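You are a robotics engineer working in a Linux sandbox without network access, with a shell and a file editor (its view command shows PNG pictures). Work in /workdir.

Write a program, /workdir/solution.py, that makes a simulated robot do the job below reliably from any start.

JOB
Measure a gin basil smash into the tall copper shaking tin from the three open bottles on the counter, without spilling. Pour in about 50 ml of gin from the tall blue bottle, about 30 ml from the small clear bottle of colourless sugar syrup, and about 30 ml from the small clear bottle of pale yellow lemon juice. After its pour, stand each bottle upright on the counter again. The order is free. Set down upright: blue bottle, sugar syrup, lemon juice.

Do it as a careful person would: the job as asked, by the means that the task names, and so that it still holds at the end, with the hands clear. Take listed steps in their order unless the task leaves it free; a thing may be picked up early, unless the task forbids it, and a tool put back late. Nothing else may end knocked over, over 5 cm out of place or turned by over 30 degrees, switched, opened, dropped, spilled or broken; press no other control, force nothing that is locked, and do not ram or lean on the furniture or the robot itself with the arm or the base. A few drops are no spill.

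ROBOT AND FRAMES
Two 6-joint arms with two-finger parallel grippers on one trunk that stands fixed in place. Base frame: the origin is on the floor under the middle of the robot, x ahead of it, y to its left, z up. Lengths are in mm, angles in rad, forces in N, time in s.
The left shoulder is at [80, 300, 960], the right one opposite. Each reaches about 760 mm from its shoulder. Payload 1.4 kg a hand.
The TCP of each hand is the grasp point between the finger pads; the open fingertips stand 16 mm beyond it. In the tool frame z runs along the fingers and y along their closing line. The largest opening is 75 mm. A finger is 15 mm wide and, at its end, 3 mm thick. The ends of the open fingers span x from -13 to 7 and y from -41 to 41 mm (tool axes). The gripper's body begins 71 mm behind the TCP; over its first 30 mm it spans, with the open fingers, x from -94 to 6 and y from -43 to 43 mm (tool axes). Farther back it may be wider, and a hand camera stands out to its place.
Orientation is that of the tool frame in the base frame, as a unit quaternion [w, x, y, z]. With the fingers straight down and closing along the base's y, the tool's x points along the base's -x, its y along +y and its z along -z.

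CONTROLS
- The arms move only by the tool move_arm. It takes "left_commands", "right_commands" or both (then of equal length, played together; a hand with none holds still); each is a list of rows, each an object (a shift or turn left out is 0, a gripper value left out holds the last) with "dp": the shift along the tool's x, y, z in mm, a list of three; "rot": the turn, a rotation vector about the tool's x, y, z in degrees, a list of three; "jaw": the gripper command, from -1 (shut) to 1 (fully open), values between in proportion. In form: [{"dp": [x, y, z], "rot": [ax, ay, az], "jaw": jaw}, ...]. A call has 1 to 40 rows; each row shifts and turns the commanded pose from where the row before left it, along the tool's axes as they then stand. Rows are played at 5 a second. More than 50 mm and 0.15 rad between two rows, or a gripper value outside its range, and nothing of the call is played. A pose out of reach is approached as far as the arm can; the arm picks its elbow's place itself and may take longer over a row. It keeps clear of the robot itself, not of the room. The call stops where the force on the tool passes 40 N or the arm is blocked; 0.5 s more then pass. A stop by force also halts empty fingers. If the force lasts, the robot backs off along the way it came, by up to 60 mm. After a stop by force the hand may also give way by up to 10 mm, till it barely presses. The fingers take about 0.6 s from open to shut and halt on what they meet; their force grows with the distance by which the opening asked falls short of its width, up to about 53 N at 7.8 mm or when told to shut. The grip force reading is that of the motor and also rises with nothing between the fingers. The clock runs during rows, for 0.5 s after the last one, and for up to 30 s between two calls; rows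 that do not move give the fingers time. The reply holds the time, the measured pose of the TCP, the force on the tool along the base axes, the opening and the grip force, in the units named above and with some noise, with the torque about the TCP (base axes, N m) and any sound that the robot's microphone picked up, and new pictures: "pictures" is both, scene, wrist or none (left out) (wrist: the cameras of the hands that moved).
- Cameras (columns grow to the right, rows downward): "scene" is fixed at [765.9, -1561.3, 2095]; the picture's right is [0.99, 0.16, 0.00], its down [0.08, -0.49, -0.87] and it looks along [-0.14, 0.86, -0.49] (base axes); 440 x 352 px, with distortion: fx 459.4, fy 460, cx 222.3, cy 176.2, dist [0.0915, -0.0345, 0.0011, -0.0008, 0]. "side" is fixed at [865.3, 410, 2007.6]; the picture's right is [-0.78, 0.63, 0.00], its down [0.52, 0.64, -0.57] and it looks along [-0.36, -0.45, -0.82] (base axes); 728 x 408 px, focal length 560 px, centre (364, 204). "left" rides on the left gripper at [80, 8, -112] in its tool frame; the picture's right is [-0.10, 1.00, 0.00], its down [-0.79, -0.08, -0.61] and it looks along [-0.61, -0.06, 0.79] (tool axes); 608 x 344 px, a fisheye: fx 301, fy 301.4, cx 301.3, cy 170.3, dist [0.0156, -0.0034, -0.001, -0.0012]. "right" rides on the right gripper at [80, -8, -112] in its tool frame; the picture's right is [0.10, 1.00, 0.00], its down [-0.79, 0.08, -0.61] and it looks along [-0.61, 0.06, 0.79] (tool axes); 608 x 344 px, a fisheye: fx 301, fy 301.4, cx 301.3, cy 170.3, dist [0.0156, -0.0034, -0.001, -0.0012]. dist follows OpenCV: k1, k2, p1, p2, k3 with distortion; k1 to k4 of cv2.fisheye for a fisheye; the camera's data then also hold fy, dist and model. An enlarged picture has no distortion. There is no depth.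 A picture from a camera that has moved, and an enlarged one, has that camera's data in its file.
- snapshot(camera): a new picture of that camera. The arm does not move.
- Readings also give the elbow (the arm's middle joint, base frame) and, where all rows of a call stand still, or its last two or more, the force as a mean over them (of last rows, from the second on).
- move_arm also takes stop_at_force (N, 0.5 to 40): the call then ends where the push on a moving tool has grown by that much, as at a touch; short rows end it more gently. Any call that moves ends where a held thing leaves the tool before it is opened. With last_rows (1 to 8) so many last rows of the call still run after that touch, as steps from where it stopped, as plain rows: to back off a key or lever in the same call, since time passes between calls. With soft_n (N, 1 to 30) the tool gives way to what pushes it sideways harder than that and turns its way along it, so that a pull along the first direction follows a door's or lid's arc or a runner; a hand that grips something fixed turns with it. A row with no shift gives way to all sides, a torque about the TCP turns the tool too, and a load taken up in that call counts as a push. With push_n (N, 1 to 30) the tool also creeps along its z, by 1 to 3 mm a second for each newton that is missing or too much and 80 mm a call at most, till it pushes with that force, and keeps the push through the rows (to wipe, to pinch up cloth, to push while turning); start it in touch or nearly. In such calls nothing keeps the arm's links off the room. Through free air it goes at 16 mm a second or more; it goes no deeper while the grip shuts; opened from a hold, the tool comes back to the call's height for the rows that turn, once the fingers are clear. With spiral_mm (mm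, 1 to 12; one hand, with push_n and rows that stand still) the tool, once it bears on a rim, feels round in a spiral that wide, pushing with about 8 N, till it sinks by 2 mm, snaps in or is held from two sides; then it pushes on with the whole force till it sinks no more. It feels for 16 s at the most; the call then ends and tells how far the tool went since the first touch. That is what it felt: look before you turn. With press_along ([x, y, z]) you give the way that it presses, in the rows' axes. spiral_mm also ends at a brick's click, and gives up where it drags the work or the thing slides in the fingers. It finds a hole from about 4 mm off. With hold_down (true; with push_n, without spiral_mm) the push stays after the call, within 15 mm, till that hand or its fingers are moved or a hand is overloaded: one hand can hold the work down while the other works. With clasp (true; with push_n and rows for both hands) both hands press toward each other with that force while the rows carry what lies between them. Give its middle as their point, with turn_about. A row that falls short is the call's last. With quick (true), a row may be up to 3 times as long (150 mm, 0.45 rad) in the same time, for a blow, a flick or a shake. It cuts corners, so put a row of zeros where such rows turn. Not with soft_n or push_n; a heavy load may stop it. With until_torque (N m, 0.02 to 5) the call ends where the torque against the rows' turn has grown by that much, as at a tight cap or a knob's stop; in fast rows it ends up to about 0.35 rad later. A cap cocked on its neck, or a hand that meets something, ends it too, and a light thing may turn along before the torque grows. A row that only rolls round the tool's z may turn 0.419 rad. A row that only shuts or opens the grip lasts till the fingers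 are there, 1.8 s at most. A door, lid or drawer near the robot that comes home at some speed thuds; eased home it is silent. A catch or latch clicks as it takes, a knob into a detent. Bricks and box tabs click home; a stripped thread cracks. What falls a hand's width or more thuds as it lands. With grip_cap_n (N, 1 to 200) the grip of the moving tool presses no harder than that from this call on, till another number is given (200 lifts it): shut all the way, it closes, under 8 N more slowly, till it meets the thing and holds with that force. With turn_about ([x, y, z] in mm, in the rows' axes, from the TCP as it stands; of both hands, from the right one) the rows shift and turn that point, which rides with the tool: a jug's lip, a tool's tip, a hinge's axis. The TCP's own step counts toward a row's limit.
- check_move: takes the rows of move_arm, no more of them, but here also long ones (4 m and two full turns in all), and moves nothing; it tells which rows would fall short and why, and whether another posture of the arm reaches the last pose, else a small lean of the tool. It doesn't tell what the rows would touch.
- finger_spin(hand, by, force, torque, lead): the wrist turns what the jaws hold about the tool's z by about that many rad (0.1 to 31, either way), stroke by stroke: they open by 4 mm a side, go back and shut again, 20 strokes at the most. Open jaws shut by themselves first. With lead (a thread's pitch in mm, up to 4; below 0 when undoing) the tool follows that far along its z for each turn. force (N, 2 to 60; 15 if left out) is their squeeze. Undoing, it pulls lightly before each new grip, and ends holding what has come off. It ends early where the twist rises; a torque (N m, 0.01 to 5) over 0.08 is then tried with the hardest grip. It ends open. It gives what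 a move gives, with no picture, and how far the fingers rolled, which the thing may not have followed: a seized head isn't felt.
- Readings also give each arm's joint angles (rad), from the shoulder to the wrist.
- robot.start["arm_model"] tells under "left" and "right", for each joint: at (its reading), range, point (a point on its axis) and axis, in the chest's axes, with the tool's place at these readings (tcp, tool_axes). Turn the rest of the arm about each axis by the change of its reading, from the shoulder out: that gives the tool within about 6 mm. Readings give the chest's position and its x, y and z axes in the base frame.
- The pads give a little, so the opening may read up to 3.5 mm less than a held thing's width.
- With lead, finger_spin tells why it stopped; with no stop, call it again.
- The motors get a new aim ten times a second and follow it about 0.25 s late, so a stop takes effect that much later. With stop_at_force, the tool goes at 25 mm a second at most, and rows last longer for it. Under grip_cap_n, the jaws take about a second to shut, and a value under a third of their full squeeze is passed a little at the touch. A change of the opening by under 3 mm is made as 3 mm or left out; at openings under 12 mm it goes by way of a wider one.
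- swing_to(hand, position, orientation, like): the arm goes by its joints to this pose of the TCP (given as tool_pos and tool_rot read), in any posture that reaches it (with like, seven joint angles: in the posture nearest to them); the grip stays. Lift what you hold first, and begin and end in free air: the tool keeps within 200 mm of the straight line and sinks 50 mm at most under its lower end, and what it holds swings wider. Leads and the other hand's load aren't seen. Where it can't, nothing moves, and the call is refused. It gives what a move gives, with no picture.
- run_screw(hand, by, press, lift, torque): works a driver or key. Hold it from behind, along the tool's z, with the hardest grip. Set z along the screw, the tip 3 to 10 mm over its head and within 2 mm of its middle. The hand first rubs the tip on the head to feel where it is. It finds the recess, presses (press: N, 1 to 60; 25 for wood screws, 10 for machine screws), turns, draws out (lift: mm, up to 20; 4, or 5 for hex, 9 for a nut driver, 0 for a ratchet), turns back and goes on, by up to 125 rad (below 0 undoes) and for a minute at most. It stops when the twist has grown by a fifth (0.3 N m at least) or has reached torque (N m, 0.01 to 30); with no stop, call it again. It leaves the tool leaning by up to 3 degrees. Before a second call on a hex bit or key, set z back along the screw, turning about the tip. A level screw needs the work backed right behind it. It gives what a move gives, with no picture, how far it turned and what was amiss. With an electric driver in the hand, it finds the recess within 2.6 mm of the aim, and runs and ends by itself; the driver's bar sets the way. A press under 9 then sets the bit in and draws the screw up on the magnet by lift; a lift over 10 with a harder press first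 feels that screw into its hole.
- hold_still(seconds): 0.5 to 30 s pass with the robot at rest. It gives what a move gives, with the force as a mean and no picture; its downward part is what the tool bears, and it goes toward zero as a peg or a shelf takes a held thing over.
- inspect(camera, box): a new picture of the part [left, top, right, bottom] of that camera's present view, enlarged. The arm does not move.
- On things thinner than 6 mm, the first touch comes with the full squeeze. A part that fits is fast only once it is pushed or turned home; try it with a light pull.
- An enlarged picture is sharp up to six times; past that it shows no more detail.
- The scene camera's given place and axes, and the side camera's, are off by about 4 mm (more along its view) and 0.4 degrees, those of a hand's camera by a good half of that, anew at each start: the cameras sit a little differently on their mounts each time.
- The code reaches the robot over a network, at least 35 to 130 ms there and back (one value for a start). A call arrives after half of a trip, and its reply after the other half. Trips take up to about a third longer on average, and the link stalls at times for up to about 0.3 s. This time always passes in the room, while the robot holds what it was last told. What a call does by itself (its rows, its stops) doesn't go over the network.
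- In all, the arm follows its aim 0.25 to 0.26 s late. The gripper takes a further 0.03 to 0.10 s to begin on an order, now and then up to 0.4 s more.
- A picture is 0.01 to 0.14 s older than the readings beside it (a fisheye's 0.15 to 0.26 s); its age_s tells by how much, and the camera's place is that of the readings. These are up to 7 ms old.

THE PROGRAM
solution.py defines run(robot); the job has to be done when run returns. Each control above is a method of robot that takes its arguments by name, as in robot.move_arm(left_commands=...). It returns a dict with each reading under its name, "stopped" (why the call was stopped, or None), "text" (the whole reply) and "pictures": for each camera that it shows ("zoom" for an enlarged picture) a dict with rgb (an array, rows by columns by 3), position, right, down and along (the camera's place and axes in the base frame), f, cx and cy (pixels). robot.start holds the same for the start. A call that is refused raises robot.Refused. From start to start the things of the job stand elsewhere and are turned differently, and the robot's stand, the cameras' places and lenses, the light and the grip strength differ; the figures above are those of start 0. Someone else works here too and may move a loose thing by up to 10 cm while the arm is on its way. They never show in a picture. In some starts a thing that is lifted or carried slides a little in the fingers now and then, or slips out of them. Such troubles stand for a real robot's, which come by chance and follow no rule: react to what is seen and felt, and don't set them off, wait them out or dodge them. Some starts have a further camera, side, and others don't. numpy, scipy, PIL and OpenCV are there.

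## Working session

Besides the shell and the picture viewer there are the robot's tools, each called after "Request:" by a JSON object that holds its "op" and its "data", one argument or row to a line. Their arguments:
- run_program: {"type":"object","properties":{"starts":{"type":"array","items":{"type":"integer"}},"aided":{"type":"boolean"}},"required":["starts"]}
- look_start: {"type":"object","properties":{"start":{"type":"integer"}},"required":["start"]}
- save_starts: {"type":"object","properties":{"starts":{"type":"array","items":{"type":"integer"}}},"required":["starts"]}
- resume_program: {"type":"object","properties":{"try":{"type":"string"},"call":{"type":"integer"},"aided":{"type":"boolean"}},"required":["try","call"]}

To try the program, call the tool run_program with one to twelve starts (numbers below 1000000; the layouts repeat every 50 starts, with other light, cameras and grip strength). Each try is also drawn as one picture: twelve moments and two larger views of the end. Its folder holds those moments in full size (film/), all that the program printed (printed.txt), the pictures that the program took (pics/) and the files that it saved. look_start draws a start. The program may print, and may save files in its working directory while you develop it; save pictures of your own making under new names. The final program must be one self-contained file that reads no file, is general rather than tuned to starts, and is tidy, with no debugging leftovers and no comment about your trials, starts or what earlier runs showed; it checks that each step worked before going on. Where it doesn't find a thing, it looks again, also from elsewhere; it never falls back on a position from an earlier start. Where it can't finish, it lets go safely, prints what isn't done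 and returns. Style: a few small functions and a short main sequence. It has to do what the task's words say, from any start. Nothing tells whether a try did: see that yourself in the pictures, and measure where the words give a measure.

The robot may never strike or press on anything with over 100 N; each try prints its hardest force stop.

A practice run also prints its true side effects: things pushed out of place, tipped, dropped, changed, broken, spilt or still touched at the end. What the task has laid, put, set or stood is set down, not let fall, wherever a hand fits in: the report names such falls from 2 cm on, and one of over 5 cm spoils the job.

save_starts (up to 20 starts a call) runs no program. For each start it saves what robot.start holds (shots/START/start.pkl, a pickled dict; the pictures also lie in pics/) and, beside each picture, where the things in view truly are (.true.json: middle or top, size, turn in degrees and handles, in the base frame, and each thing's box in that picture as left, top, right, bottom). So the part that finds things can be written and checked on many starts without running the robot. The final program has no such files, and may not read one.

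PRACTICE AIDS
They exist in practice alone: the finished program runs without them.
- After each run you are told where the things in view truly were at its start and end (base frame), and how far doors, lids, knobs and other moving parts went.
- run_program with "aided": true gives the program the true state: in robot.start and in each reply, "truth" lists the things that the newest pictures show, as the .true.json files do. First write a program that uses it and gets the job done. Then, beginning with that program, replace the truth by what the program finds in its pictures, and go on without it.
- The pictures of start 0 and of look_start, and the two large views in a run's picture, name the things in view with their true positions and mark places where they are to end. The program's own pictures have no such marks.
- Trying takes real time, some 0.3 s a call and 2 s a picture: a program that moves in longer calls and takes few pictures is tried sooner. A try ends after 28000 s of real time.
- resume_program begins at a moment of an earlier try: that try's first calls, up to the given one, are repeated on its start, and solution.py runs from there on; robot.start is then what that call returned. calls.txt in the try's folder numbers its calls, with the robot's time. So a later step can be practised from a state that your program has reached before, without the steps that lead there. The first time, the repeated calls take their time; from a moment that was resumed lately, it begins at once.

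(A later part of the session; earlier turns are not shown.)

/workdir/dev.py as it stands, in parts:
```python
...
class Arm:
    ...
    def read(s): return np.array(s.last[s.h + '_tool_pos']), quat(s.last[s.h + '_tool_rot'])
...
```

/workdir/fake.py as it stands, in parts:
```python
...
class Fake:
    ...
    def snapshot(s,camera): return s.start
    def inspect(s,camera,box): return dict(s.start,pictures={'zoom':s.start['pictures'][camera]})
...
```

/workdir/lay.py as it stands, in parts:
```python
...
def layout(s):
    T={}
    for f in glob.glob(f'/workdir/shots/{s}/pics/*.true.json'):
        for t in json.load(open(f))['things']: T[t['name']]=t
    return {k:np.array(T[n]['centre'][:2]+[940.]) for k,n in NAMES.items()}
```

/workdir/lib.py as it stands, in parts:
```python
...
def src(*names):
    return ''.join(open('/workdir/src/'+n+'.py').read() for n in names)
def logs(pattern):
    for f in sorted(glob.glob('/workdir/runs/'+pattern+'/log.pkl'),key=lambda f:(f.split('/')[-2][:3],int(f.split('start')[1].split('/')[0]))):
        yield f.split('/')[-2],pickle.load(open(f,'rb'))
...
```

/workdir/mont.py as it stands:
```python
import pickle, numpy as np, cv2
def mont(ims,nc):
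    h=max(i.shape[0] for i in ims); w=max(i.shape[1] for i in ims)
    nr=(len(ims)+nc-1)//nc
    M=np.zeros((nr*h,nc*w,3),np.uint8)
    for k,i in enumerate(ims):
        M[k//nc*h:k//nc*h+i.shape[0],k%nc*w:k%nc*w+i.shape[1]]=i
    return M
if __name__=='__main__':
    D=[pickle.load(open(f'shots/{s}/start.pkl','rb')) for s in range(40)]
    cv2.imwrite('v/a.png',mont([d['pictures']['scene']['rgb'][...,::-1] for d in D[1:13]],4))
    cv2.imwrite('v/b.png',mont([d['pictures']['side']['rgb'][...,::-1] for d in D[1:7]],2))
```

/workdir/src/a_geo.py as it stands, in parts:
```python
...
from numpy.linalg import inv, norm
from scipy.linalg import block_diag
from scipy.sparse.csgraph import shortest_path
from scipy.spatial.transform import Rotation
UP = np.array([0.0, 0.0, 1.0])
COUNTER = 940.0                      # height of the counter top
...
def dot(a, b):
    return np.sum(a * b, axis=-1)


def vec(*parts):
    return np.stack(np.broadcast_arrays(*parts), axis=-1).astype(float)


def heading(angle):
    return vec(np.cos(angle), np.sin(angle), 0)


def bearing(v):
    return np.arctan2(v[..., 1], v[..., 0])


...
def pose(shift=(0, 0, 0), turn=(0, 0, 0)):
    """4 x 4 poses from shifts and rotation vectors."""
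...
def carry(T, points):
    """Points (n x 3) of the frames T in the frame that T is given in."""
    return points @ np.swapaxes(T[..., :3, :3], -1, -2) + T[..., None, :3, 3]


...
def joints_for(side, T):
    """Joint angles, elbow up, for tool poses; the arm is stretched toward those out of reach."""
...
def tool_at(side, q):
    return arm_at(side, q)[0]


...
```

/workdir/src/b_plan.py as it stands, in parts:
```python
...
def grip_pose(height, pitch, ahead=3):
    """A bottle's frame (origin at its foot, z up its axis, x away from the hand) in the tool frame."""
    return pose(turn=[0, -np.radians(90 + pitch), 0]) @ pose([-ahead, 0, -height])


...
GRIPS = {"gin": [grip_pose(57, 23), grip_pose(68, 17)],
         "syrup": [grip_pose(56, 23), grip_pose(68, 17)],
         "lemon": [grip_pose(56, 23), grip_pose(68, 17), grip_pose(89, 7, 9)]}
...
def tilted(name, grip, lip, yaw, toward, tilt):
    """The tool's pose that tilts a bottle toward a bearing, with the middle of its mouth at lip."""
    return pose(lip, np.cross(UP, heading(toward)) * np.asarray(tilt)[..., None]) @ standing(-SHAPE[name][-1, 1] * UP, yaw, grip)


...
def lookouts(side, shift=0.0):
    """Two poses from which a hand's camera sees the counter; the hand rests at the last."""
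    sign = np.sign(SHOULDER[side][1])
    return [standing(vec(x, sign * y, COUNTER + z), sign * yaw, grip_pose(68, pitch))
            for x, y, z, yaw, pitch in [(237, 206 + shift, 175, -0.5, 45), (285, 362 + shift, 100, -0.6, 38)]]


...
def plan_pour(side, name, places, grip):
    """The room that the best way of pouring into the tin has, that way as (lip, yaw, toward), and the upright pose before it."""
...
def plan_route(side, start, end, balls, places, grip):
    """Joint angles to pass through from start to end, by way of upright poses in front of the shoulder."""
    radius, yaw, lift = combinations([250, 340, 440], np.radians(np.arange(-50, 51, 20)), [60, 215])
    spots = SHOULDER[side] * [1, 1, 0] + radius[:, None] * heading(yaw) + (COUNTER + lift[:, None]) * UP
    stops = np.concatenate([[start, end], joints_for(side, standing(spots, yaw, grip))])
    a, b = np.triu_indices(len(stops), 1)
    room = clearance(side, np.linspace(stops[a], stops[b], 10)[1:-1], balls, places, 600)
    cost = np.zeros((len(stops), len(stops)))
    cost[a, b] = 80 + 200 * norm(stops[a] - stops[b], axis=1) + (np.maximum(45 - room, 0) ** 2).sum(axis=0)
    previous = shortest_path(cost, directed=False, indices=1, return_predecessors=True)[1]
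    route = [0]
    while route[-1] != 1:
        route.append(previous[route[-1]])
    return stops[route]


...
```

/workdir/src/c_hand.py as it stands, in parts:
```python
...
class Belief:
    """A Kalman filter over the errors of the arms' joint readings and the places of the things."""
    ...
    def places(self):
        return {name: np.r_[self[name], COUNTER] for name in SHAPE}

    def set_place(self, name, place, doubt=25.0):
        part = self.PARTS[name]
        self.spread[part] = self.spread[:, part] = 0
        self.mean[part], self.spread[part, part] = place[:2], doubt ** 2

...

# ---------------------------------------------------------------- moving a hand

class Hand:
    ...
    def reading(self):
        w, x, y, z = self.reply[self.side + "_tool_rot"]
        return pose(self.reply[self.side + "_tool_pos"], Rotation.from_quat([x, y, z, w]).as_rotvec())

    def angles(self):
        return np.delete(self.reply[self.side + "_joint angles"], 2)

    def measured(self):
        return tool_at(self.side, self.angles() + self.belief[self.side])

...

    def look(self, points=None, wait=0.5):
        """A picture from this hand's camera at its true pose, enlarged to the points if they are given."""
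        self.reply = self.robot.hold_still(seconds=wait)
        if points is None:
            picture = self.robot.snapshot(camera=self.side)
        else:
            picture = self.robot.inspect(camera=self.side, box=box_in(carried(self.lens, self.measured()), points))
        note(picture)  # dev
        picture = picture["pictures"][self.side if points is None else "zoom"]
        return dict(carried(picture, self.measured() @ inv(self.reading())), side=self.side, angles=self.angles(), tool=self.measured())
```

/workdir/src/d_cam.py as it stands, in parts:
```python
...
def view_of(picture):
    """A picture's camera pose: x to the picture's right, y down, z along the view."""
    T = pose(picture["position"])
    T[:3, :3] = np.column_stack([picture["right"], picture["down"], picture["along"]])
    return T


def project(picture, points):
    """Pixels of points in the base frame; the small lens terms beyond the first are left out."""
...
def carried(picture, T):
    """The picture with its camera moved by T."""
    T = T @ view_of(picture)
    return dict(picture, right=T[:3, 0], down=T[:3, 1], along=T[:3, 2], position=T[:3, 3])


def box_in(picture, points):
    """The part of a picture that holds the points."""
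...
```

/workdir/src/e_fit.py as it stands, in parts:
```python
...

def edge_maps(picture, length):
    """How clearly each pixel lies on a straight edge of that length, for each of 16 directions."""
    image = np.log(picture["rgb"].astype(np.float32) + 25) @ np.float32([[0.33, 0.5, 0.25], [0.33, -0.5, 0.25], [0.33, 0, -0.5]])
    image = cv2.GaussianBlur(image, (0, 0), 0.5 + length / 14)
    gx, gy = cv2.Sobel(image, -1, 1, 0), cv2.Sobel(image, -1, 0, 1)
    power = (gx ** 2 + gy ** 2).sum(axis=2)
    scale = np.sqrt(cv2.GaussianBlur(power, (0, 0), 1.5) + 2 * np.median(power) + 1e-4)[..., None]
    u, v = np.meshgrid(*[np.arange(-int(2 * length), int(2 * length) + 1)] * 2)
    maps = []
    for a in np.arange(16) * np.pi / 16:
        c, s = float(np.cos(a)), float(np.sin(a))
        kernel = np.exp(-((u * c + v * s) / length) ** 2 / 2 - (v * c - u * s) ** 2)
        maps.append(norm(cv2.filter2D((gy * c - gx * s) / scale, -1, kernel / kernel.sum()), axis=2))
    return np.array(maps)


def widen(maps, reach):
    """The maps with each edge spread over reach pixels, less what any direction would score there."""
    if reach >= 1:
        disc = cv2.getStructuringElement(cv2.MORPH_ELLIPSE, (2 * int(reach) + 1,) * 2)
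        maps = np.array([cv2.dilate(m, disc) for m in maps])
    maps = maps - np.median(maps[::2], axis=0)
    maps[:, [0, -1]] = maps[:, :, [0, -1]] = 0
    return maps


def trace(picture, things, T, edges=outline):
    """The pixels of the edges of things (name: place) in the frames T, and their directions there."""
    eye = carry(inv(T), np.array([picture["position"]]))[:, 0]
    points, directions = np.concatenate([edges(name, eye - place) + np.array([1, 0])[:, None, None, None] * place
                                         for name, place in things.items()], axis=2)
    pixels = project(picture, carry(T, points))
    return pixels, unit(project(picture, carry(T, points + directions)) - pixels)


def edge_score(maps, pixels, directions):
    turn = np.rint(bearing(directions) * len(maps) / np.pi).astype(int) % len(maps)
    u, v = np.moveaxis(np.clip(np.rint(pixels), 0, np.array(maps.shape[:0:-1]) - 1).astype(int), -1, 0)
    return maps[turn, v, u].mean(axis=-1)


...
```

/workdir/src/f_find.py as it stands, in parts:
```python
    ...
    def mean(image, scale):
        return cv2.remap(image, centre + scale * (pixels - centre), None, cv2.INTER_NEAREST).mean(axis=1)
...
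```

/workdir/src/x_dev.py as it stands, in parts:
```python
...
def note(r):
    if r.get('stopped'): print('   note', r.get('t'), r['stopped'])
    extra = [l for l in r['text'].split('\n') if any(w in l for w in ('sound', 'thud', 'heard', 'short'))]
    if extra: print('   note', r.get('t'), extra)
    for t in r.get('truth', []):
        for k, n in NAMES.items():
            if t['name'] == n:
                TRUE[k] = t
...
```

Request:
{"op": "run_program", "data": {
  "starts": [1,3],
  "aided": true
}}

```text
start 1: the program ran to its end; ended at 949 s after 379 calls; force stops 0; side effects: none; picture: runs/036_start1/film.png
truly, at the start (base frame, mm): gin bottle middle [465.0, -115.0, 1080.0], turned 143.0 degrees; copper tin middle [594.0, -28.0, 1028.0], turned -2.0 degrees; mixing counter top [690.0, -500.0, 940.0], turned -90.0 degrees; sugar syrup bottle middle [526.0, -280.0, 1038.0], turned 173.0 degrees; lemon juice bottle middle [575.0, 296.0, 1038.0], turned 105.0 degrees; lemon juicer middle [690.0, 380.0, 973.0], turned -90.0 degrees; double rocks glass middle [650.0, -410.0, 1014.0], turned -90.0 degrees; spring strainer middle [450.0, -852.0, 950.0], turned -90.0 degrees
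truly, at the end (base frame, mm): gin bottle middle [430.0, -100.0, 1080.0], turned 140.0 degrees; copper tin middle [594.0, -28.0, 1028.0], turned -2.0 degrees; mixing counter top [690.0, -500.0, 940.0], turned -90.0 degrees; sugar syrup bottle middle [513.0, -279.0, 1038.0], turned 160.0 degrees; lemon juice bottle middle [612.0, 264.0, 1038.0], turned 88.0 degrees; lemon juicer middle [690.0, 380.0, 973.0], turned -90.0 degrees; double rocks glass middle [650.0, -410.0, 1014.0], turned -90.0 degrees
truly, parts that move: top counter drawer slides from 0 (shut) to 400 (open) mm: 0 at the start, 0 to 0 on the way, 0 at the end
proached as far as the arm can: row 7 (row 7: joint 4 at its end (1 is at the shoulder); short by 9.0 mm and 0.017 rad)']
Trouble: the arm fell short
  find gin 1.0 0.79
  find tin 1.24 0.92
  align 0.03  align 0.06  align 0.23  align 0.36  find lemon 0.63 0.42
  find syrup 0.37 0.23
  errors {'gin': array([11.1, 10.4]), 'syrup': array([10.6, 12. ]), 'lemon': array([8.6, 4. ]), 'tin': array([10. ,  9.6])} [ 0.1  0.1  0.   2.4  0.2 -3.7  0.  -0.4  0.6 -2.8 -1.1  0.1]
serve syrup right 19 56 t 617.1
  look syrup right 0.42 [ 1.4 -1.6] err [11.9 10.4] [ 0.  -0.3  0.6 -2.8 -1.1  0.1]
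  near 0.33 [-1.9 -4.5  2.6]
  gap 55.7
  lip [ 11.4 -11.2 257. ] 90.0 tin err [9.6 9.5]
  level 59.6 score 1.47/0.82 lean 0 fit 0.45 [-0.  -1.2 63. ] [-0.2 -1.4 -0. ] [-8.9, -7.4]
  level 59.6 score 1.46/0.79 lean 0 fit 0.47 [-0.  -1.4 63.2] [-0.  -1.5  0. ] [-8.9, -8.0]
  TIP syrup vol 114.5 over 0.69 offset -2.00 got 0.0
  level 60.4 score 1.39/0.73 lean 1 fit 0.49 [-1.6 -2.9 63.7] [-0.8 -1.4 -0. ] [-9.3, -8.4]
  TIP syrup vol 114.5 over 3.08 offset 0.39 got -1.8
  level 59.8 score 1.46/0.78 lean 1 fit 0.48 [-1.4 -2.6 63.4] [-0.8 -1.4 -0. ] [-9.7, -7.6]
  TIP syrup vol 116.3 over 5.56 offset 2.78 got 1.3
  level 55.8 score 1.50/0.85 lean 1 fit 0.47 [-3.4 -2.6 64.1] [-0.7 -1.7 -0. ] [-10.2, -8.8]
  TIP syrup vol 114.9 over 7.62 offset 4.90 got 8.8
  level 50.0 score 1.52/0.80 lean 0 fit 0.49 [-5.1 -1.9 64.7] [-0.7 -2.  -0. ] [-10.6, -9.7]
  TIP syrup vol 106.1 over 7.90 offset 5.68 got 12.8
  level 44.8 score 1.62/0.86 lean 1 fit 0.40 [ 0.2 -3.1 59.6] [-0.5  0.7 -0. ] [-9.6, -8.4]
  TIP syrup vol 93.3 over 7.32 offset 5.44 got 11.5
 put syrup [0. 0.]
  look syrup right 0.45 [-13.    3.3] err [12.3  8.2] [ 0.  -0.3  0.6 -2.8 -1.1  0. ]
serve lemon left 19 56 t 606.9
Trouble: the lemon is not standing where it was
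  find gin 1.01 0.8
  find tin 1.24 0.92
  align 0.0  align 0.04  align 0.22  align 0.3  find lemon 0.64 0.4
  find syrup 0.36 0.23
  errors {'gin': array([10.3, 12.3]), 'syrup': array([11.7, 16.3]), 'lemon': array([8.7, 5.3]), 'tin': array([11.2, 10.3])} [ 0.1  0.1  0.   2.4  0.2 -3.7  0.  -0.6  0.9 -2.9 -1.1  0.1]
serve lemon left 19 56 t 875.8
Trouble: the lemon is not standing where it was
   note 947.0 ['right hand out of reach, approached as far as the arm can: row 6 (row 6: joint 4 at its end (1 is at the shoulder); short by 19.0 mm and 0.035 rad)']
Trouble: the arm fell short
gin: 74 of 50 ml poured 
syrup: 33 of 30 ml poured 
lemon: 0 of 30 ml poured - not done

start 3: the program ran to its end; ended at 763 s after 301 calls; force stops 0; side effects: none; picture: runs/036_start3/film.png
truly, at the start (base frame, mm): gin bottle middle [416.0, -59.0, 1080.0], turned 152.0 degrees; copper tin middle [579.0, 87.0, 1028.0], turned 3.0 degrees; sugar syrup bottle middle [590.0, -219.0, 1038.0], turned -103.0 degrees; lemon juice bottle middle [526.0, 282.0, 1038.0], turned -22.0 degrees; lemon juicer middle [690.0, 380.0, 973.0], turned -90.0 degrees; double rocks glass middle [650.0, -410.0, 1014.0], turned -90.0 degrees; spring strainer middle [450.0, -852.0, 950.0], turned -90.0 degrees
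truly, at the end (base frame, mm): gin bottle middle [434.0, -79.0, 1080.0], turned 134.0 degrees; copper tin middle [579.0, 87.0, 1028.0], turned 3.0 degrees; mixing counter top [690.0, -500.0, 940.0], turned -90.0 degrees; sugar syrup bottle middle [566.0, -206.0, 1038.0], turned -107.0 degrees; lemon juice bottle middle [526.0, 282.0, 1038.0], turned -22.0 degrees; double rocks glass middle [650.0, -410.0, 1014.0], turned -90.0 degrees; lemon juicer middle [690.0, 380.0, 973.0], turned -90.0 degrees; drip grate top [668.0, -485.0, 962.0], turned -90.0 degrees; shaker tin middle [675.0, -575.0, 1050.0], turned -90.0 degrees; small shaker tin middle [675.0, -575.0, 1183.0], turned -90.0 degrees
 tin 1.3 0.87
  align 0.09  align 0.07  align 0.29  align 0.27  find lemon 0.68 0.43
  find syrup 0.45 0.18
  errors {'gin': array([ 9.4, -3.4]), 'syrup': array([13.8, -2.3]), 'lemon': array([ 3.8, -1.3]), 'tin': array([13.1, -3.3])} [ 0.   0.   0.   0.   0.   0.   0.2 -0.3  0.1 -1.1  1.4 -1.9]
serve lemon left 19 56 t 399.1
Trouble: the lemon is not standing where it was
   note 470.5 ['right hand out of reach, approached as far as the arm can: row 10 (row 10: joint 4 at its end (1 is at the shoulder); short by 19.0 mm and 0.052 rad)']
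Trouble: the arm fell short
  find gin 1.29 0.84
  find tin 1.3 0.88
  align 0.07  align 0.12  align 0.28  align 0.3  find lemon 0.69 0.45
  find syrup 0.47 0.17
  errors {'gin': array([ 7.2, -4.3]), 'syrup': array([10.3, -2.7]), 'lemon': array([ 8.3, -1.7]), 'tin': array([ 8.3, -3.1])} [ 0.   0.   0.   0.   0.   0.   0.3 -0.4  0.1 -1.1  1.3 -1.9]
serve lemon left 19 56 t 484.1
Trouble: the lemon is not standing where it was
  find gin 1.29 0.84
  find tin 1.3 0.87
  align 0.09  align 0.06  align 0.28  align 0.28  find lemon 0.69 0.43
  find syrup 0.45 0.17
  errors {'gin': array([ 6.4, -3.7]), 'syrup': array([ 9.6, -2.4]), 'lemon': array([ 3.6, -1.4]), 'tin': array([ 7.7, -3.1])} [ 0.   0.   0.   0.   0.   0.   0.4 -0.4  0.2 -1.2  1.3 -1.9]
serve syrup right 19 56 t 559.8
  look syrup right 0.5 [-4.8 -1.2] err [ 4.7 -3.6] [ 0.4 -0.4  0.2 -1.2  1.3 -1.9]
  near 0.37 [-2.  -0.1  1.4]
  gap 53.6
  lip [ -9.4  12.9 257. ] -90.0 tin err [ 7.6 -3.1]
  level 37.2 score 0.89/0.72 lean 1 fit 0.39 [ 0.7  0.  53.3] [0.6 2.2 0. ] [15.5, 20.6]
  level 99.6 score 0.83/0.83 lean 0 fit 0.39 [-3.3  0.8 53.7] [ 0.7  1.9 -0. ] [14.7, 20.3]
  TIP syrup vol 65.1 over 1.18 offset -2.00 got -137.7
  level 36.6 score 0.85/0.77 lean 3 fit 0.38 [-1.9 -1.3 55.2] [0.6 7.4 0. ] [18.0, 23.3]
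  TIP syrup vol 202.7 over 9.78 offset 0.85 got 139.0
  level 39.6 score 0.77/0.71 lean 2 fit 0.30 [-2.6  0.  67.8] [1.2 8.9 0. ] [13.6, 22.1]
  TIP syrup vol 63.8 over -1.03 offset -4.14 got -6.6
 put syrup [0. 0.]
  look syrup right 0.46 [17.8  3.6] err [ 4.5 -3. ] [ 0.4 -0.4  0.3 -1.3  1.3 -1.9]
serve lemon left 19 56 t 548.0
Trouble: the lemon is not standing where it was
   note 761.1 ['right hand out of reach, approached as far as the arm can: row 10 (row 10: joint 4 at its end (1 is at the shoulder); short by 19.0 mm and 0.052 rad)']
Trouble: the arm fell short
gin: 75 of 50 ml poured 
syrup: -5 of 30 ml poured - not done
lemon: 0 of 30 ml poured - not done
```

```bash
cd /workdir; head -c 5000 runs/036_start1/printed.txt; head -30 runs/036_start1/calls.txt | cut -c1-200
```

```text
  find gin 1.06 0.78
  find tin 1.24 0.89
  align 0.07  align 0.12  align 0.3  align 0.28  find lemon 0.66 0.43
  find syrup 0.39 0.25
  errors {'gin': array([10.4,  5.8]), 'syrup': array([13. ,  6.9]), 'lemon': array([12. ,  6.9]), 'tin': array([8.7, 3. ])} [ 0.   0.   0.   0.   0.   0.   0.1 -0.1 -0.2 -2.3 -0.5  0.9]
serve gin right 18 57 t 26.8
  look gin right 0.4 [0.6 1.2] err [11.  7.] [ 0.1 -0.2  0.3 -2.6 -0.7  0.6]
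  near 0.29 [0.8 0.2 1.6]
  gap 59.8
  lip [ -7.3  14.2 220. ] -90.0 tin err [5.8 3.8]
  level 79.6 score 1.55/0.64 lean -3 fit 0.41 [-1.2 -1.  68.1] [-0.1  0.5 -0. ] [-4.5, -2.1]
 put gin [0. 0.]
  look gin right 0.45 [-0.5  4.4] err [12.3  8.6] [ 0.  -0.3  0.5 -2.7 -0.8  0.5]
serve gin right 18 57 t 125.2
  look gin right 0.39 [14.9  5.6] err [27.2 14.2] [ 0.  -0.3  0.4 -2.6 -0.8  0.2]
  near 0.27 [-4.5 -0.5 -0.7]
  gap 59.6
  lip [ -7.3  14.2 220. ] -90.0 tin err [4.8 4.8]
  level 87.2 score 1.08/0.69 lean -3 fit 0.40 [ 5.6 -2.  59.4] [ 1.1  9.  -0. ] [-4.6, -1.8]
  level 80.2 score 0.80/0.69 lean -3 fit 0.34 [10.9 -2.  57.8] [ 0.2 13.6  0.1] [5.1, 7.9]
  TIP gin vol 220.3 over -0.04 offset -2.00 got 19.4
  level 88.6 score 0.96/0.73 lean 2 fit 0.47 [12.8 -4.8 67.4] [ 0.3 13.   0.1] [-4.4, -2.4]
  TIP gin vol 200.9 over 0.25 offset -1.35 got -23.3
 put gin [0. 0.]
   note 239.3 ["right hand out of reach, approached as far as the arm can: row 1 (row 1: the arm can't take that pose from this posture; short by 0.0 mm and 0.07 rad)"]
Trouble: the arm fell short
  find gin 1.06 0.79
  find tin 1.24 0.89
  align 0.02  align 0.04  align 0.31  align 0.22  find lemon 0.68 0.43
  find syrup 0.38 0.25
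  errors {'gin': array([11.7, 10.6]), 'syrup': array([13.2, 10.9]), 'lemon': array([12.2, 10.9]), 'tin': array([8.6, 8.2])} [ 0.   0.   0.   0.   0.   0.   0.  -0.   0.2 -2.6 -1.   0.2]
serve gin right 18 57 t 272.4
  look gin right 0.39 [18.4  5.3] err [30.2 15.9] [ 0.1 -0.1  0.2 -2.6 -1.   0.1]
  near 0.26 [-0.2  1.3 -1.1]
  gap 60.0
  lip [ -7.4  14.2 220. ] -90.0 tin err [9.  8.9]
  level 86.2 score 1.20/0.70 lean -3 fit 0.36 [ 7.9 -2.1 59.6] [0.9 9.  0. ] [-4.5, -1.5]
  level 85.6 score 1.11/0.69 lean 2 fit 0.46 [11.5 -4.4 65.9] [ 0.  12.4  0.1] [-3.9, -2.3]
  TIP gin vol 217.5 over 2.03 offset 0.12 got 1.7
  level 78.2 score 0.85/0.78 lean 3 fit 0.42 [15.1 -5.6 68.6] [-0.1 16.6  0.1] [-3.0, -0.5]
  TIP gin vol 215.9 over 3.60 offset 1.72 got 20.5
 put gin [0. 0.]
  look gin right 0.42 [-14.1  -7.5] err [9.5 6.6] [ 0.  -0.   0.2 -2.6 -1.   0.1]
serve gin right 18 57 t 399.9
  look gin right 0.41 [11.7  6.2] err [21.2 12.8] [ 0.  -0.1  0.3 -2.7 -1.   0.1]
  near 0.28 [-4.   0.9  0. ]
  gap 62.1
  lip [ -7.4  14.2 220. ] -90.0 tin err [8.7 9.3]
  level 67.6 score 1.41/0.68 lean -2 fit 0.44 [-2.  -1.7 59.9] [ 2.  -1.6 -0. ] [-5.9, -3.9]
  level 69.0 score 1.38/0.69 lean -1 fit 0.46 [-5.5 -3.1 60.7] [ 1.1 -1.8 -0. ] [-6.2, -4.3]
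  TIP gin vol 166.0 over 3.05 offset 2.24 got -3.9
  level 64.2 score 1.34/0.69 lean -1 fit 0.48 [-6.2 -3.5 61. ] [ 0.7 -2.  -0. ] [-5.5, -4.4]
  TIP gin vol 169.9 over 3.83 offset 2.92 got 13.3
  level 52.8 score 1.59/0.68 lean -1 fit 0.44 [-8.9 -2.2 65.3] [0.9 1.7 0. ] [1.4, 3.6]
  TIP gin vol 156.6 over 3.52 offset 2.76 got 31.6
 put gin [-48.8   3.3]
  look gin right 0.43 [-8.8 -1.1] err [11.2  9.9] [ 0.  -0.1  0.4 -2.7 -1.   0.1]
serve lemon left 19 56 t 260.8
  look lemon left 0.36 [-16.4 -26.9] err [ -4.2 -16. ] [ 0.1  0.1  0.   2.4  0.2 -3.7]
  near 0.11 [ 3.  -4.9 -0.8]
  gap 45.3
Trouble: the fingers closed on nothing
   note 593.2 ['right hand out of reach, approached as far as the arm can: row 7 (row 7: joint 4 at its end (1 is at the shoulder); short by 9.0 mm and 0.017 rad)']
Trouble: the arm fell short
  find gin 1.0 0.79
  find tin 1.24 0.92
  align 0.03  align 0.06  align 0.23  align 0.36  find lemon 0.63 0.42
  find syrup 0.37 0.23
  errors {'gin': array([11.1, 10.4]), 'syrup': array([10.6, 12. ]), 'lemon': array([8.6, 4. ]), 'tin': array([10. ,  9.6])} [ 0.1  0.1  0.   2.4  0.2 -3.7  0.  -0.4  0.6 -2.8 -1.1  0.1]
serve syrup right 19 56 t 617.1
  look syrup right 0.42 [ 1.4 -1.6] err [11.9 10.4] [ 0.  -0.3  0.6 -2.8 -1.1  0.1]
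  near 0.33 [-1.9 -4.5  2.6]
  gap 55.7
  lip [ 11.4 -11.2 257. ] 90.0 tin err [9.6 9.5]
  level 59.6 score 1.47/0.82 lean 0 fit 0.45 [-0.  -1.2 63. ] [-0.2 -1.4 -0. ] [-8.9, -7.4]
  level 59.6 score 1.46/0.79 lean 0 fit 0.47 [-0.  -1.4 63.2] [-0.  -1.5  0. ] [-8.9, -8.0]
  TIP syrup vol 114.5 over 0.69 offset -2.00 got 0.0
  level 60.4 score 1.39/0.73 lean 1 fit 0.49 [-1.6 -2.9 63.7] [-0.8 -1.4 -0. ] [-9.3, -8.4]
  TIP syrup vol 114.5 over 3.08 offset 0.39 got -1.8
  level 59.8 score 1.46/0.78 lean 1 fit 0.48 [-1.4 -2.6 63.4] [-0.8 -1.4 -0. ] [-9.7, -7.6]
  TIP syrup vol 116.3 over 5.56 offset 2.78 got 1.3
  level 55.8 score 1.50/0.85 lean 1 fit 0.47 [-3.4 -2.6 64.1] [-0.7 -1.7 -0. ] [-10.2, -8.8]
  TIP syrup vol 114.9 over 7.62 offset 4.90 got 8.8
  level 50.0 score 1.52/0.80 lean 0 fit 0.49 [-5.1 -1.9 64.7] [-0.7 -2.  -0. ] [-10.1 1.3 s swing_to
2 2.0 s swing_to
3 4.0 s move_arm
4 7.5 s move_arm
5 8.6 s hold_still
6 8.7 s snapshot
7 11.2 s move_arm
8 12.3 s hold_still
9 12.3 s snapshot
10 14.5 s move_arm
11 16.4 s move_arm
12 20.2 s move_arm
13 21.2 s hold_still
14 21.3 s snapshot
15 23.9 s move_arm
16 25.0 s hold_still
17 25.1 s snapshot
18 26.8 s move_arm
19 26.9 s inspect
20 41.4 s inspect
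21 61.7 s move_arm
22 62.8 s hold_still
23 62.8 s inspect
24 67.1 s move_arm
25 68.0 s move_arm
26 69.0 s move_arm
27 70.0 s move_arm
28 71.0 s hold_still
29 71.0 s inspect
30 75.2 s move_arm
```

View /workdir/runs/036_start1/film.png

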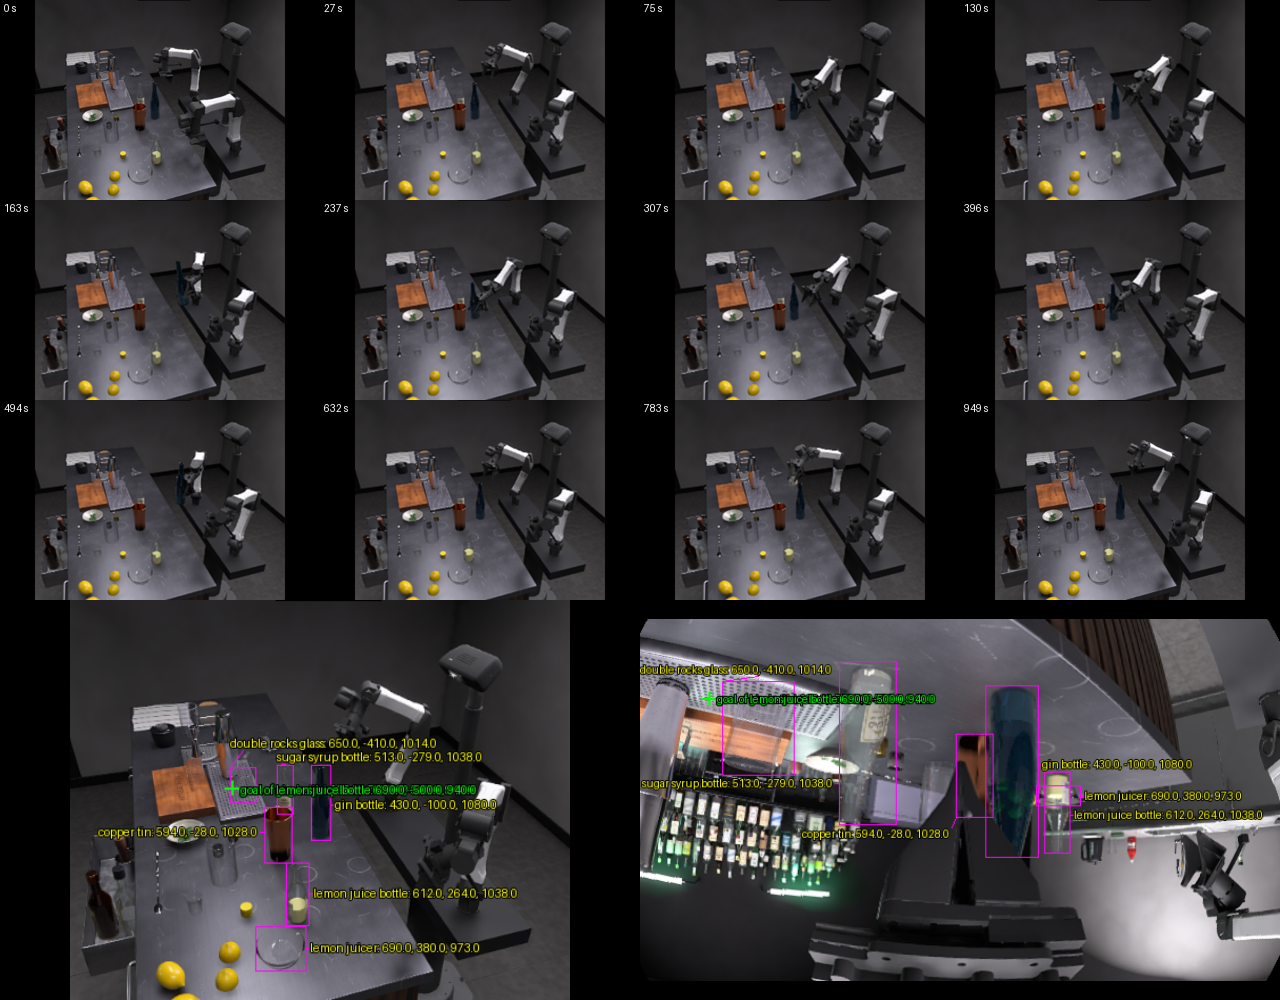

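```bash
cd /workdir && ls -la --time-style=full-iso runs/036_start1 runs/036_start3 | head -30; ls --time-style=full-iso -l runs/036_start1/pics | sed -n '2p;$p'; ls --time-style=full-iso -l runs/036_start3/pics | sed -n '2p;$p'; cat > tt.py <<'EOF'
from lib import *
exec(src('a_geo','b_plan','d_cam','e_fit')); G=globals()
for n,L in logs('036_*'):
    e=[e for e in L if e['tag']=='survey'][0]
    for p,k in zip(e['pictures'],(0,1,0,1)):
        print(p['side'],np.degrees(p['angles']),np.degrees(joints_for(p['side'],lookouts(p['side'])[k])))
    d=pickle.load(open(f'shots/{n.split("start")[1]}/start.pkl','rb')); print(np.degrees(d['left_joint angles']),np.degrees(d['right_joint angles']))
EOF
python3 tt.py
```

```text
runs/036_start1:
total 71376
drwxr-xr-x  4 agent agent     4096 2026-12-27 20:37:04.883571708 +0000 .
drwxr-xr-x 71 agent agent     4096 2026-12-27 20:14:09.611633470 +0000 ..
-rw-r--r--  1 agent agent     7889 1970-01-01 00:00:00.000000000 +0000 calls.txt
drwxr-xr-x  2 agent agent     4096 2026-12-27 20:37:04.783571713 +0000 film
-rw-r--r--  1 agent agent  1130225 1970-01-01 00:00:00.000000000 +0000 film.png
-rw-r--r--  1 agent agent 71866528 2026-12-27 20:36:33.683573109 +0000 log.pkl
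drwxr-xr-x  2 agent agent    12288 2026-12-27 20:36:30.945036817 +0000 pics
-rw-r--r--  1 agent agent     6069 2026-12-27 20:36:33.691573109 +0000 printed.txt
-rw-r--r--  1 agent agent    46879 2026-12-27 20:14:09.449834098 +0000 solution.py

runs/036_start3:
total 56184
drwxr-xr-x  4 agent agent     4096 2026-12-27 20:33:05.607582454 +0000 .
drwxr-xr-x 71 agent agent     4096 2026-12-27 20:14:09.611633470 +0000 ..
-rw-r--r--  1 agent agent     6238 1970-01-01 00:00:00.000000000 +0000 calls.txt
drwxr-xr-x  2 agent agent     4096 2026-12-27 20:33:05.539582457 +0000 film
-rw-r--r--  1 agent agent  1123087 1970-01-01 00:00:00.000000000 +0000 film.png
-rw-r--r--  1 agent agent 56322413 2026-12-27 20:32:43.647583440 +0000 log.pkl
drwxr-xr-x  2 agent agent     4096 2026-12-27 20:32:40.517724876 +0000 pics
-rw-r--r--  1 agent agent     5064 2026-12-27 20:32:43.663583439 +0000 printed.txt
-rw-r--r--  1 agent agent    46879 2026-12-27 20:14:09.624504237 +0000 solution.py
-rw-r--r-- 1 agent agent    272 1970-01-01 00:00:00.000000000 +0000 000_left.json
-rw-r--r-- 1 agent agent 320982 1970-01-01 00:00:00.000000000 +0000 419_right.png
-rw-r--r-- 1 agent agent    273 1970-01-01 00:00:00.000000000 +0000 000_left.json
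-rw-r--r-- 1 agent agent 291175 1970-01-01 00:00:00.000000000 +0000 340_right.png
left [ 27.4 -27.4  83.   80.4  89.7  -0.5] [-27.5 -27.4  82.4  80.1  90.8   0.8]
left [-40.1 -19.6  98.   82.2  40.9 -65.9] [ 40.1 -19.4  98.3  82.2 139.4  65.6]
right [ 26.8 -26.8  82.2  80.6  88.5  -1.4] [ 27.5 -27.4  82.4  80.1  89.2  -0.8]
right [-39.8 -19.6  98.1  81.5  41.1 -64.9] [-40.1 -19.4  98.3  82.2  40.6 -65.6]
[-0.3  4.8  0.  87.4 87.5 90.1 -0.2] [-36.2   1.4   0.   90.8  87.7  90.1 -36. ]
left [ 27.2 -27.3  82.5  80.6  89.5  -0.7] [-27.5 -27.4  82.4  80.1  90.8   0.8]
left [-40.  -19.7  97.8  82.5  41.1 -65.5] [ 40.1 -19.4  98.3  82.2 139.4  65.6]
right [ 26.8 -27.2  82.6  80.5  88.3  -1.5] [ 27.5 -27.4  82.4  80.1  89.2  -0.8]
right [-39.7 -19.5  97.9  81.8  41.3 -65.1] [-40.1 -19.4  98.3  82.2  40.6 -65.6]
[-0.3  4.8  0.  87.3 87.4 90.  -0.3] [-36.2   1.4   0.   90.8  87.7  90.5 -35.8]
```

```bash
cd /workdir && python3 - <<'EOF'
s=open('src/e_fit.py').read()
i=s.index('def edge_maps')
s=s[:i]+'''def edge_maps(picture, length):
    """How clearly each pixel lies on a straight edge of that length, for each of 16 directions."""
    image = np.log(picture["rgb"].astype(np.float32) + 25) @ np.float32([[0.33, 0.5, 0.25], [0.33, -0.5, 0.25], [0.33, 0, -0.5]])
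    image = cv2.GaussianBlur(image, (0, 0), 0.5 + length / 14)
    gx, gy = cv2.Sobel(image, -1, 1, 0), cv2.Sobel(image, -1, 0, 1)
    power = cv2.transform(gx ** 2 + gy ** 2, np.ones((1, 3)))
    scale = np.sqrt(cv2.GaussianBlur(power, (0, 0), 1.5) + 2 * np.median(power) + 1e-4)[..., None]
    gx, gy = gx / scale, gy / scale
    u, v = np.meshgrid(*[np.arange(-int(2 * length), int(2 * length) + 1)] * 2)
    maps = []
    for a in np.arange(16) * np.pi / 16:
        c, s = float(np.cos(a)), float(np.sin(a))
        kernel = np.exp(-((u * c + v * s) / length) ** 2 / 2 - (v * c - u * s) ** 2)
        maps.append(np.sqrt(cv2.transform(cv2.filter2D(gy * c - gx * s, -1, kernel / kernel.sum()) ** 2, np.ones((1, 3)))))
    return np.array(maps)


def widen(maps, reach):
    """The maps with each edge spread over reach pixels, less what any direction would score there."""
    disc = cv2.getStructuringElement(cv2.MORPH_ELLIPSE, (2 * int(reach) + 1,) * 2)
    maps = np.array([cv2.dilate(m, disc) for m in maps])
    maps -= np.sort(maps[::2], axis=0)[3:5].mean(axis=0)
    maps[:, [0, -1]] = maps[:, :, [0, -1]] = 0
    return maps


def trace(picture, name, T, edges=outline):
    """The column, row and direction in a picture of points on the edges of a thing at the poses T."""
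    points, directions = edges(name, carry(inv(T), np.array([picture["position"]]))[:, 0])
    pixels = project(picture, carry(T, points))
    return np.dstack([pixels, bearing(project(picture, carry(T, points + directions)) - pixels)])


def edge_values(maps, marks):
    u, v, turn = np.moveaxis(np.rint(marks * np.float32([1, 1, len(maps) / np.pi])).astype(np.int32), -1, 0)
    return maps[turn % len(maps), np.clip(v, 0, maps.shape[1] - 1), np.clip(u, 0, maps.shape[2] - 1)]


def fit(maps, zoom, draw, size):
    """Search for the errors x, in standard deviations, at which the edges that draw(x) gives fit the maps best.
    Gives x, how well they fit, and the weight (inverse covariance) of what the picture says about x."""
    def linear(x, basis):
        marks = draw(x + 0.01 * np.r_[np.zeros((1, size)), basis])
        slopes = marks[1:] - marks[0]
        slopes[..., 2] = np.sin(slopes[..., 2])
        return np.float32(marks[0]), np.float32(100 * slopes), 100 * dot(slopes, heading(marks[0, :, 2] + np.pi / 2)) / zoom
    across = linear(np.zeros(size), np.eye(size))[2]
    powers, basis = np.linalg.eigh(across @ across.T / across.shape[1])
    basis, rng = basis.T[powers > 0.002], np.random.default_rng(0)
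    tries = np.r_[np.zeros((1, len(basis))), rng.normal(0, 1.2, (20000, len(basis)))]
    for reach in (2.5, 1.6, 1.0, 0.7, 0.45, 0.3, 0.15, 0.07, 0.03):
        marks, slopes, across = linear(tries[0] @ basis, basis)
        values = edge_values(widen(maps, reach * zoom), marks + np.tensordot(np.float32(tries - tries[0]), slopes, 1))
        order = np.argsort(0.003 * dot(tries, tries) - values.mean(axis=1))[:int(20 + 100 * reach)]
        spread = inv(across @ across.T / across.shape[1] / (0.4 * reach + 0.03) ** 2 + 3 * np.eye(len(basis)))
        tries = np.r_[tries[order], tries[rng.choice(order, 3000)] + rng.multivariate_normal(np.zeros(len(basis)), spread, 3000)]
    shown = basis.T @ across * np.clip(values[order[0]] / 0.4, 0, 1) / (0.2 + 0.2 / zoom)
    return tries[0] @ basis, values[order[0]].mean(), shown @ shown.T / shown.shape[1]


def nudge(T, x, shift, turn):
    """The motions that shift along and turn about the axes of T, by x times these mm and degrees."""
    return T @ pose(x[..., :3] * shift, np.radians(x[..., 3:6] * turn)) @ inv(T)


def zoom_at(picture, place):
    """Pixels to the mm at a place."""
    return picture["f"] / norm(place + 80 * UP - picture["position"])
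'''
open('src/e_fit.py','w').write(s)

s=open('src/c_hand.py').read()
i=s.index('    def set_place'); j=s.index('# ---------------------------------------------------------------- moving a hand')
s=s[:i]+'''    def set_places(self, places, doubt, shared=0.0):
        """Start afresh with these things; each place is off by about doubt, and all together by shared."""
        part = np.concatenate([self.PARTS[name] for name in places])
        self.mean[part] = np.concatenate([place[:2] for place in places.values()])
        self.spread[part] = self.spread[:, part] = 0
        self.spread[np.ix_(part, part)] = doubt ** 2 * np.eye(len(part)) + shared ** 2 * np.tile(np.eye(2), (len(places),) * 2)

    def placed(self, picture):
        """A hand's picture, given in its tool frame, in the base frame."""
        return carried(picture, tool_at(picture["side"], picture["angles"] + self[picture["side"]]))

    def sight(self, picture, names, least, edges=outline):
        """Learn from a hand's picture of standing things; tells whether they were seen."""
        powers, axes = np.linalg.eigh(self.spread)
        root = axes * np.sqrt(np.maximum(powers, 0))
        def draw(x):
            states = self.mean + x[:, 6:] @ root.T
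            tool = tool_at(picture["side"], picture["angles"] + states[:, self.PARTS[picture["side"]]]) @ nudge(view_of(picture), x, 1, 0.25)
            return np.hstack([trace(picture, name, inv(tool) @ pose(vec(*states[:, self.PARTS[name]].T, COUNTER)), edges) for name in names])
        zoom = zoom_at(self.placed(picture), self.places()[names[0]])
        x, score, weight = fit(edge_maps(picture, np.clip(3.5 * zoom, 3, 9)), zoom, draw, 26)
        self.last = score, norm(x)  # dev
        if score > least:
            left = inv(np.eye(26) + weight)
            self.mean, self.spread = self.mean + root @ (left @ weight @ x)[6:], root @ left[6:, 6:] @ root.T
        return score > least


'''+s[j:]
s=s.replace('''        return np.delete(self.reply[self.side + "_joint angles"], 2)''','''        return joints_for(self.side, self.reading())''')
i=s.index('    def look(')
s=s[:i]+'''    def look(self, points=None, wait=0.5):
        """A picture from this hand's camera, in the tool frame; it is enlarged to the points if they are given."""
        self.reply = self.robot.hold_still(seconds=wait)
        if points is None:
            reply = self.robot.snapshot(camera=self.side)
        else:
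            reply = self.robot.inspect(camera=self.side, box=box_in(carried(self.lens, self.measured()), points))
        note(reply)  # dev
        picture = reply["pictures"][self.side if points is None else "zoom"]
        return dict(carried(picture, inv(self.reading())), side=self.side, angles=self.angles())
'''
# the belief goes after the seeing part
i=s.index('# ---------------------------------------------------------------- moving a hand')
open('src/f_belief.py','w').write(s[:i].rstrip('\n')+'\n')
open('src/g_hand.py','w').write('\n\n'+s[i:])
import os; os.remove('src/c_hand.py')
s=open('src/a_geo.py').read().replace('from scipy.linalg import block_diag\n','')
open('src/a_geo.py','w').write(s)
s=open('src/b_plan.py').read().replace("np.linspace(stops[a], stops[b], 10)[1:-1]","np.linspace(stops[a], stops[b], 9)")
open('src/b_plan.py','w').write(s)
EOF
cat > t7.py <<'EOF'
# calibration against the truth (033: survey + stand + near pictures, true offsets from 'cal')
from lib import *
import time
from scipy.optimize import least_squares
from multiprocessing import Pool
cv2.setNumThreads(1)
exec(src('a_geo','b_plan','d_cam','e_fit','f_belief'))
def true_dq(L):
    E=[e for e in L if e['tag']=='cal']
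    if len(E)<6: return None
    s=E[0]['side']; Q=np.array([joints_for(s,e['read']) for e in E]); C=np.array([e['true']['centre'] for e in E]); TL=np.array([e['true']['tilt'] for e in E])
    def res(x):
        B=tool_at(s,Q+np.radians(x[:6]))@grip_pose(94,19)@pose([x[6],x[7],x[8]+98],np.radians([x[9],x[10],0]))
        return np.r_[(carry(B,np.array([[0,0,42.5]]))[:,0]-C).ravel(),(np.degrees(np.arccos(B[:,2,2]))-TL)*2*(TL>20),x[:6]/2,x[6:9]/[3,1,4],x[9:11]/[.5,2]]
    return s,least_squares(res,np.zeros(11),loss='soft_l1',f_scale=2).x[:6]
def job(a):
    n,L=a; o=n+'\n'
    from lay import layout
    P=layout(int(n.split('start')[1])); rng=np.random.default_rng(1)
    b=Belief(); sh=rng.normal(0,14,3)*[1,1,0]
    b.set_places({k:P[k]+sh+rng.normal(0,2,3) for k in ('gin','tin')},3,18)
    for e in L:
        if e['tag']=='survey':
            p=dict(carried(e['pic'],inv(e['read'])),side=e['side'],angles=joints_for(e['side'],e['read']))
            t=time.time(); b.sight(p,['gin','tin'],.2)
            o+=f"  {e['side']} {b.last[0]:.2f} |x| {b.last[1]:.1f} {time.time()-t:.1f}s gin {b['gin']-P['gin'][:2]} tin {b['tin']-P['tin'][:2]} sd {np.sqrt(np.diag(b.spread))[18:]} {np.degrees(b.mean[:12])}\n"
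    r=true_dq(L)
    if r:
        s,dq=r; _,way,ready=plan_pour(s,'gin',P,GRIPS['gin'][0]); T=tilted('gin',GRIPS['gin'][0],*way,1.5)
        B=tool_at(s,joints_for(s,T)-b[s]+np.radians(dq))@GRIPS['gin'][0]
        o+=f"  true {s} {dq} lip err {carry(B,281*UP[None])[0]-way[0]+np.r_[b['tin']-P['tin'][:2],0]} tilt err {np.degrees(np.arccos(B[2,2])-1.5):.1f}"
    return o
print('\n'.join(Pool(2).map(job,list(logs('033*')))))
EOF
OMP_NUM_THREADS=1 python3 t7.py
```

```text
033_start1
  left 0.35 |x| 2.2 1.5s gin [ 8.6 -6. ] tin [12.3 -5.2] sd [10.8 11.3] [ 0.1 -0.1 -0.1  0.9 -0.  -2.   0.   0.   0.   0.   0.   0. ]
  left 0.42 |x| 2.7 1.2s gin [-4.6 -3.4] tin [-1.5 -3.5] sd [6.5 6.5] [ 0.2 -0.5 -0.5  2.4  0.8 -2.4  0.  -0.   0.   0.   0.  -0. ]
  right 0.29 |x| 1.8 1.2s gin [-1.4 -0. ] tin [ 1.9 -0.3] sd [5.6 5.6] [ 0.5 -0.5 -0.5  2.3  0.8 -2.5 -0.  -0.5 -0.4 -1.1 -0.2  0.6]
  right 0.28 |x| 1.5 1.2s gin [1.4 2.4] tin [3.7 3.1] sd [4.5 4.4] [ 0.7 -0.4 -0.6  2.3  0.7 -2.7 -0.2 -0.4 -0.3 -1.4 -0.5  0.2]
  true right [ 0.5  0.1 -0.9  0.2 -0.3 -0. ] lip err [ 2. 10. -5.] tilt err -0.7
033_start3
  left 0.44 |x| 1.7 1.4s gin [ 0.1 -5.1] tin [ 2.4 -4.2] sd [8.9 9.8] [ 0.1  0.1  0.1  1.8  0.1 -1.9  0.   0.   0.   0.   0.   0. ]
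  left 0.38 |x| 2.4 1.2s gin [-12.9  -5.9] tin [-10.   -6.1] sd [5.4 5.7] [ 0.3 -0.7 -0.5  3.5  1.2 -1.4  0.   0.   0.   0.   0.  -0. ]
  right 0.26 |x| 2.0 1.3s gin [-10.2  -3.3] tin [-7.6 -3.3] sd [5.  4.9] [ 0.5 -0.6 -0.5  3.3  1.1 -1.4  0.1 -0.5 -0.3 -0.   0.1 -2.2]
  right 0.32 |x| 3.6 1.3s gin [-4. -3.] tin [-2.1 -0.9] sd [4.3 3.8] [ 0.8 -0.4 -0.5  3.   1.1 -1.8  0.5 -0.7 -0.2 -0.2  1.  -2.9]

033_start13
  left 0.45 |x| 2.7 1.3s gin [ 4.3 -7.3] tin [ 5.7 -8. ] sd [9.  7.6] [ 0.1 -0.5 -0.6 -4.6 -0.8 -0.6  0.   0.   0.   0.   0.   0. ]
  left 0.17 |x| 2.8 1.2s gin [ 4.3 -7.3] tin [ 5.7 -8. ] sd [9.  7.6] [ 0.1 -0.5 -0.6 -4.6 -0.8 -0.6  0.   0.   0.   0.   0.   0. ]
  right 0.32 |x| 2.0 1.3s gin [ 8.8 -1.1] tin [ 8.3 -2.2] sd [6.6 5.6] [ 0.2 -0.6 -0.6 -4.4 -1.4 -1.  -0.2 -0.3 -0.3 -1.1  1.3  2.6]
  right 0.39 |x| 2.6 1.2s gin [19.1  2.5] tin [15.5  2.3] sd [3.9 4.2] [ 0.3 -0.5 -0.6 -4.7 -2.1 -1.6 -0.4 -0.1 -0.2 -1.7  1.1  2.3]

033_start17
  left 0.38 |x| 2.5 1.3s gin [15.1  8.3] tin [13.2  6.8] sd [10.   9.9] [ 0.1 -0.3 -0.2 -2.1 -1.8  1.   0.   0.   0.   0.   0.   0. ]
  left 0.42 |x| 4.9 1.2s gin [19.  6.] tin [20.5  4.2] sd [7.1 6.9] [-0.  -0.6 -0.1 -2.4 -2.1  2.5 -0.  -0.   0.   0.  -0.   0. ]
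  right 0.39 |x| 2.7 1.3s gin [12.4  6. ] tin [13.8  2.2] sd [5.8 5.9] [-0.2 -0.9 -0.2 -2.  -2.   2.9 -0.4  0.5  0.3 -0.7  1.5  4.1]
  right 0.35 |x| 1.6 1.2s gin [12.1  5.7] tin [13.8  1.6] sd [4.8 4.5] [-0.2 -0.9 -0.2 -2.  -2.   2.9 -0.4  0.2  0.3 -0.4  1.4  3.7]
  true right [ 0.4  0.3 -0.   1.3  2.4  3. ] lip err [10.1  6.5 -1.1] tilt err -1.1
033_start20
  left 0.39 |x| 1.2 1.4s gin [10.5 -1.1] tin [12.  -1.5] sd [10.6 10.9] [ 0.1 -0.   0.   1.6 -0.4 -0.4  0.   0.   0.   0.   0.   0. ]
  left 0.38 |x| 3.1 1.2s gin [-3.8 -8.1] tin [ -2.5 -10.4] sd [7.5 7.4] [ 0.3 -0.3 -0.4  2.8  1.4 -0.2  0.   0.   0.  -0.   0.   0. ]
  right 0.32 |x| 2.0 1.5s gin [-1.  -3.9] tin [ 0.5 -5.4] sd [6.2 6.5] [ 0.6 -0.3 -0.4  2.8  1.3 -0.4 -0.2 -0.2 -0.   1.8  2.1  1.2]
  right 0.32 |x| 2.0 1.1s gin [0.7 0.3] tin [0.8 0.7] sd [5.1 5. ] [ 0.9 -0.3 -0.4  2.9  1.2 -0.6 -0.5  0.   0.1  1.4  1.4  0.6]

033_start28
  left 0.36 |x| 2.3 1.4s gin [ 5.  -6.9] tin [ 8. -4.] sd [ 9.8 11.3] [-0.  -0.1  0.   0.7 -1.   3.   0.   0.   0.   0.   0.   0. ]
  left 0.31 |x| 1.1 1.3s gin [ 5.9 -4.8] tin [ 9.2 -1.3] sd [7.1 7. ] [-0.1 -0.3 -0.1  1.  -1.2  2.8 -0.  -0.  -0.  -0.   0.  -0. ]
  right 0.30 |x| 1.9 1.2s gin [ 3.9 -0.6] tin [8.4 1. ] sd [6.3 6.3] [ 0.1 -0.2 -0.2  1.1 -1.3  3.  -0.1 -0.2 -0.2 -0.6 -0.3  0.1]
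  right 0.42 |x| 3.0 1.1s gin [4.6 1.1] tin [7.  4.2] sd [5.1 4.7] [ 0.1 -0.3 -0.2  1.2 -1.3  2.9 -0.3 -1.  -0.6  0.4 -0.8 -0.5]
  true left [-0.6  1.  -0.3  1.3 -0.9  3.4] lip err [  6.4  -7.4 -11.5] tilt err -0.3
```

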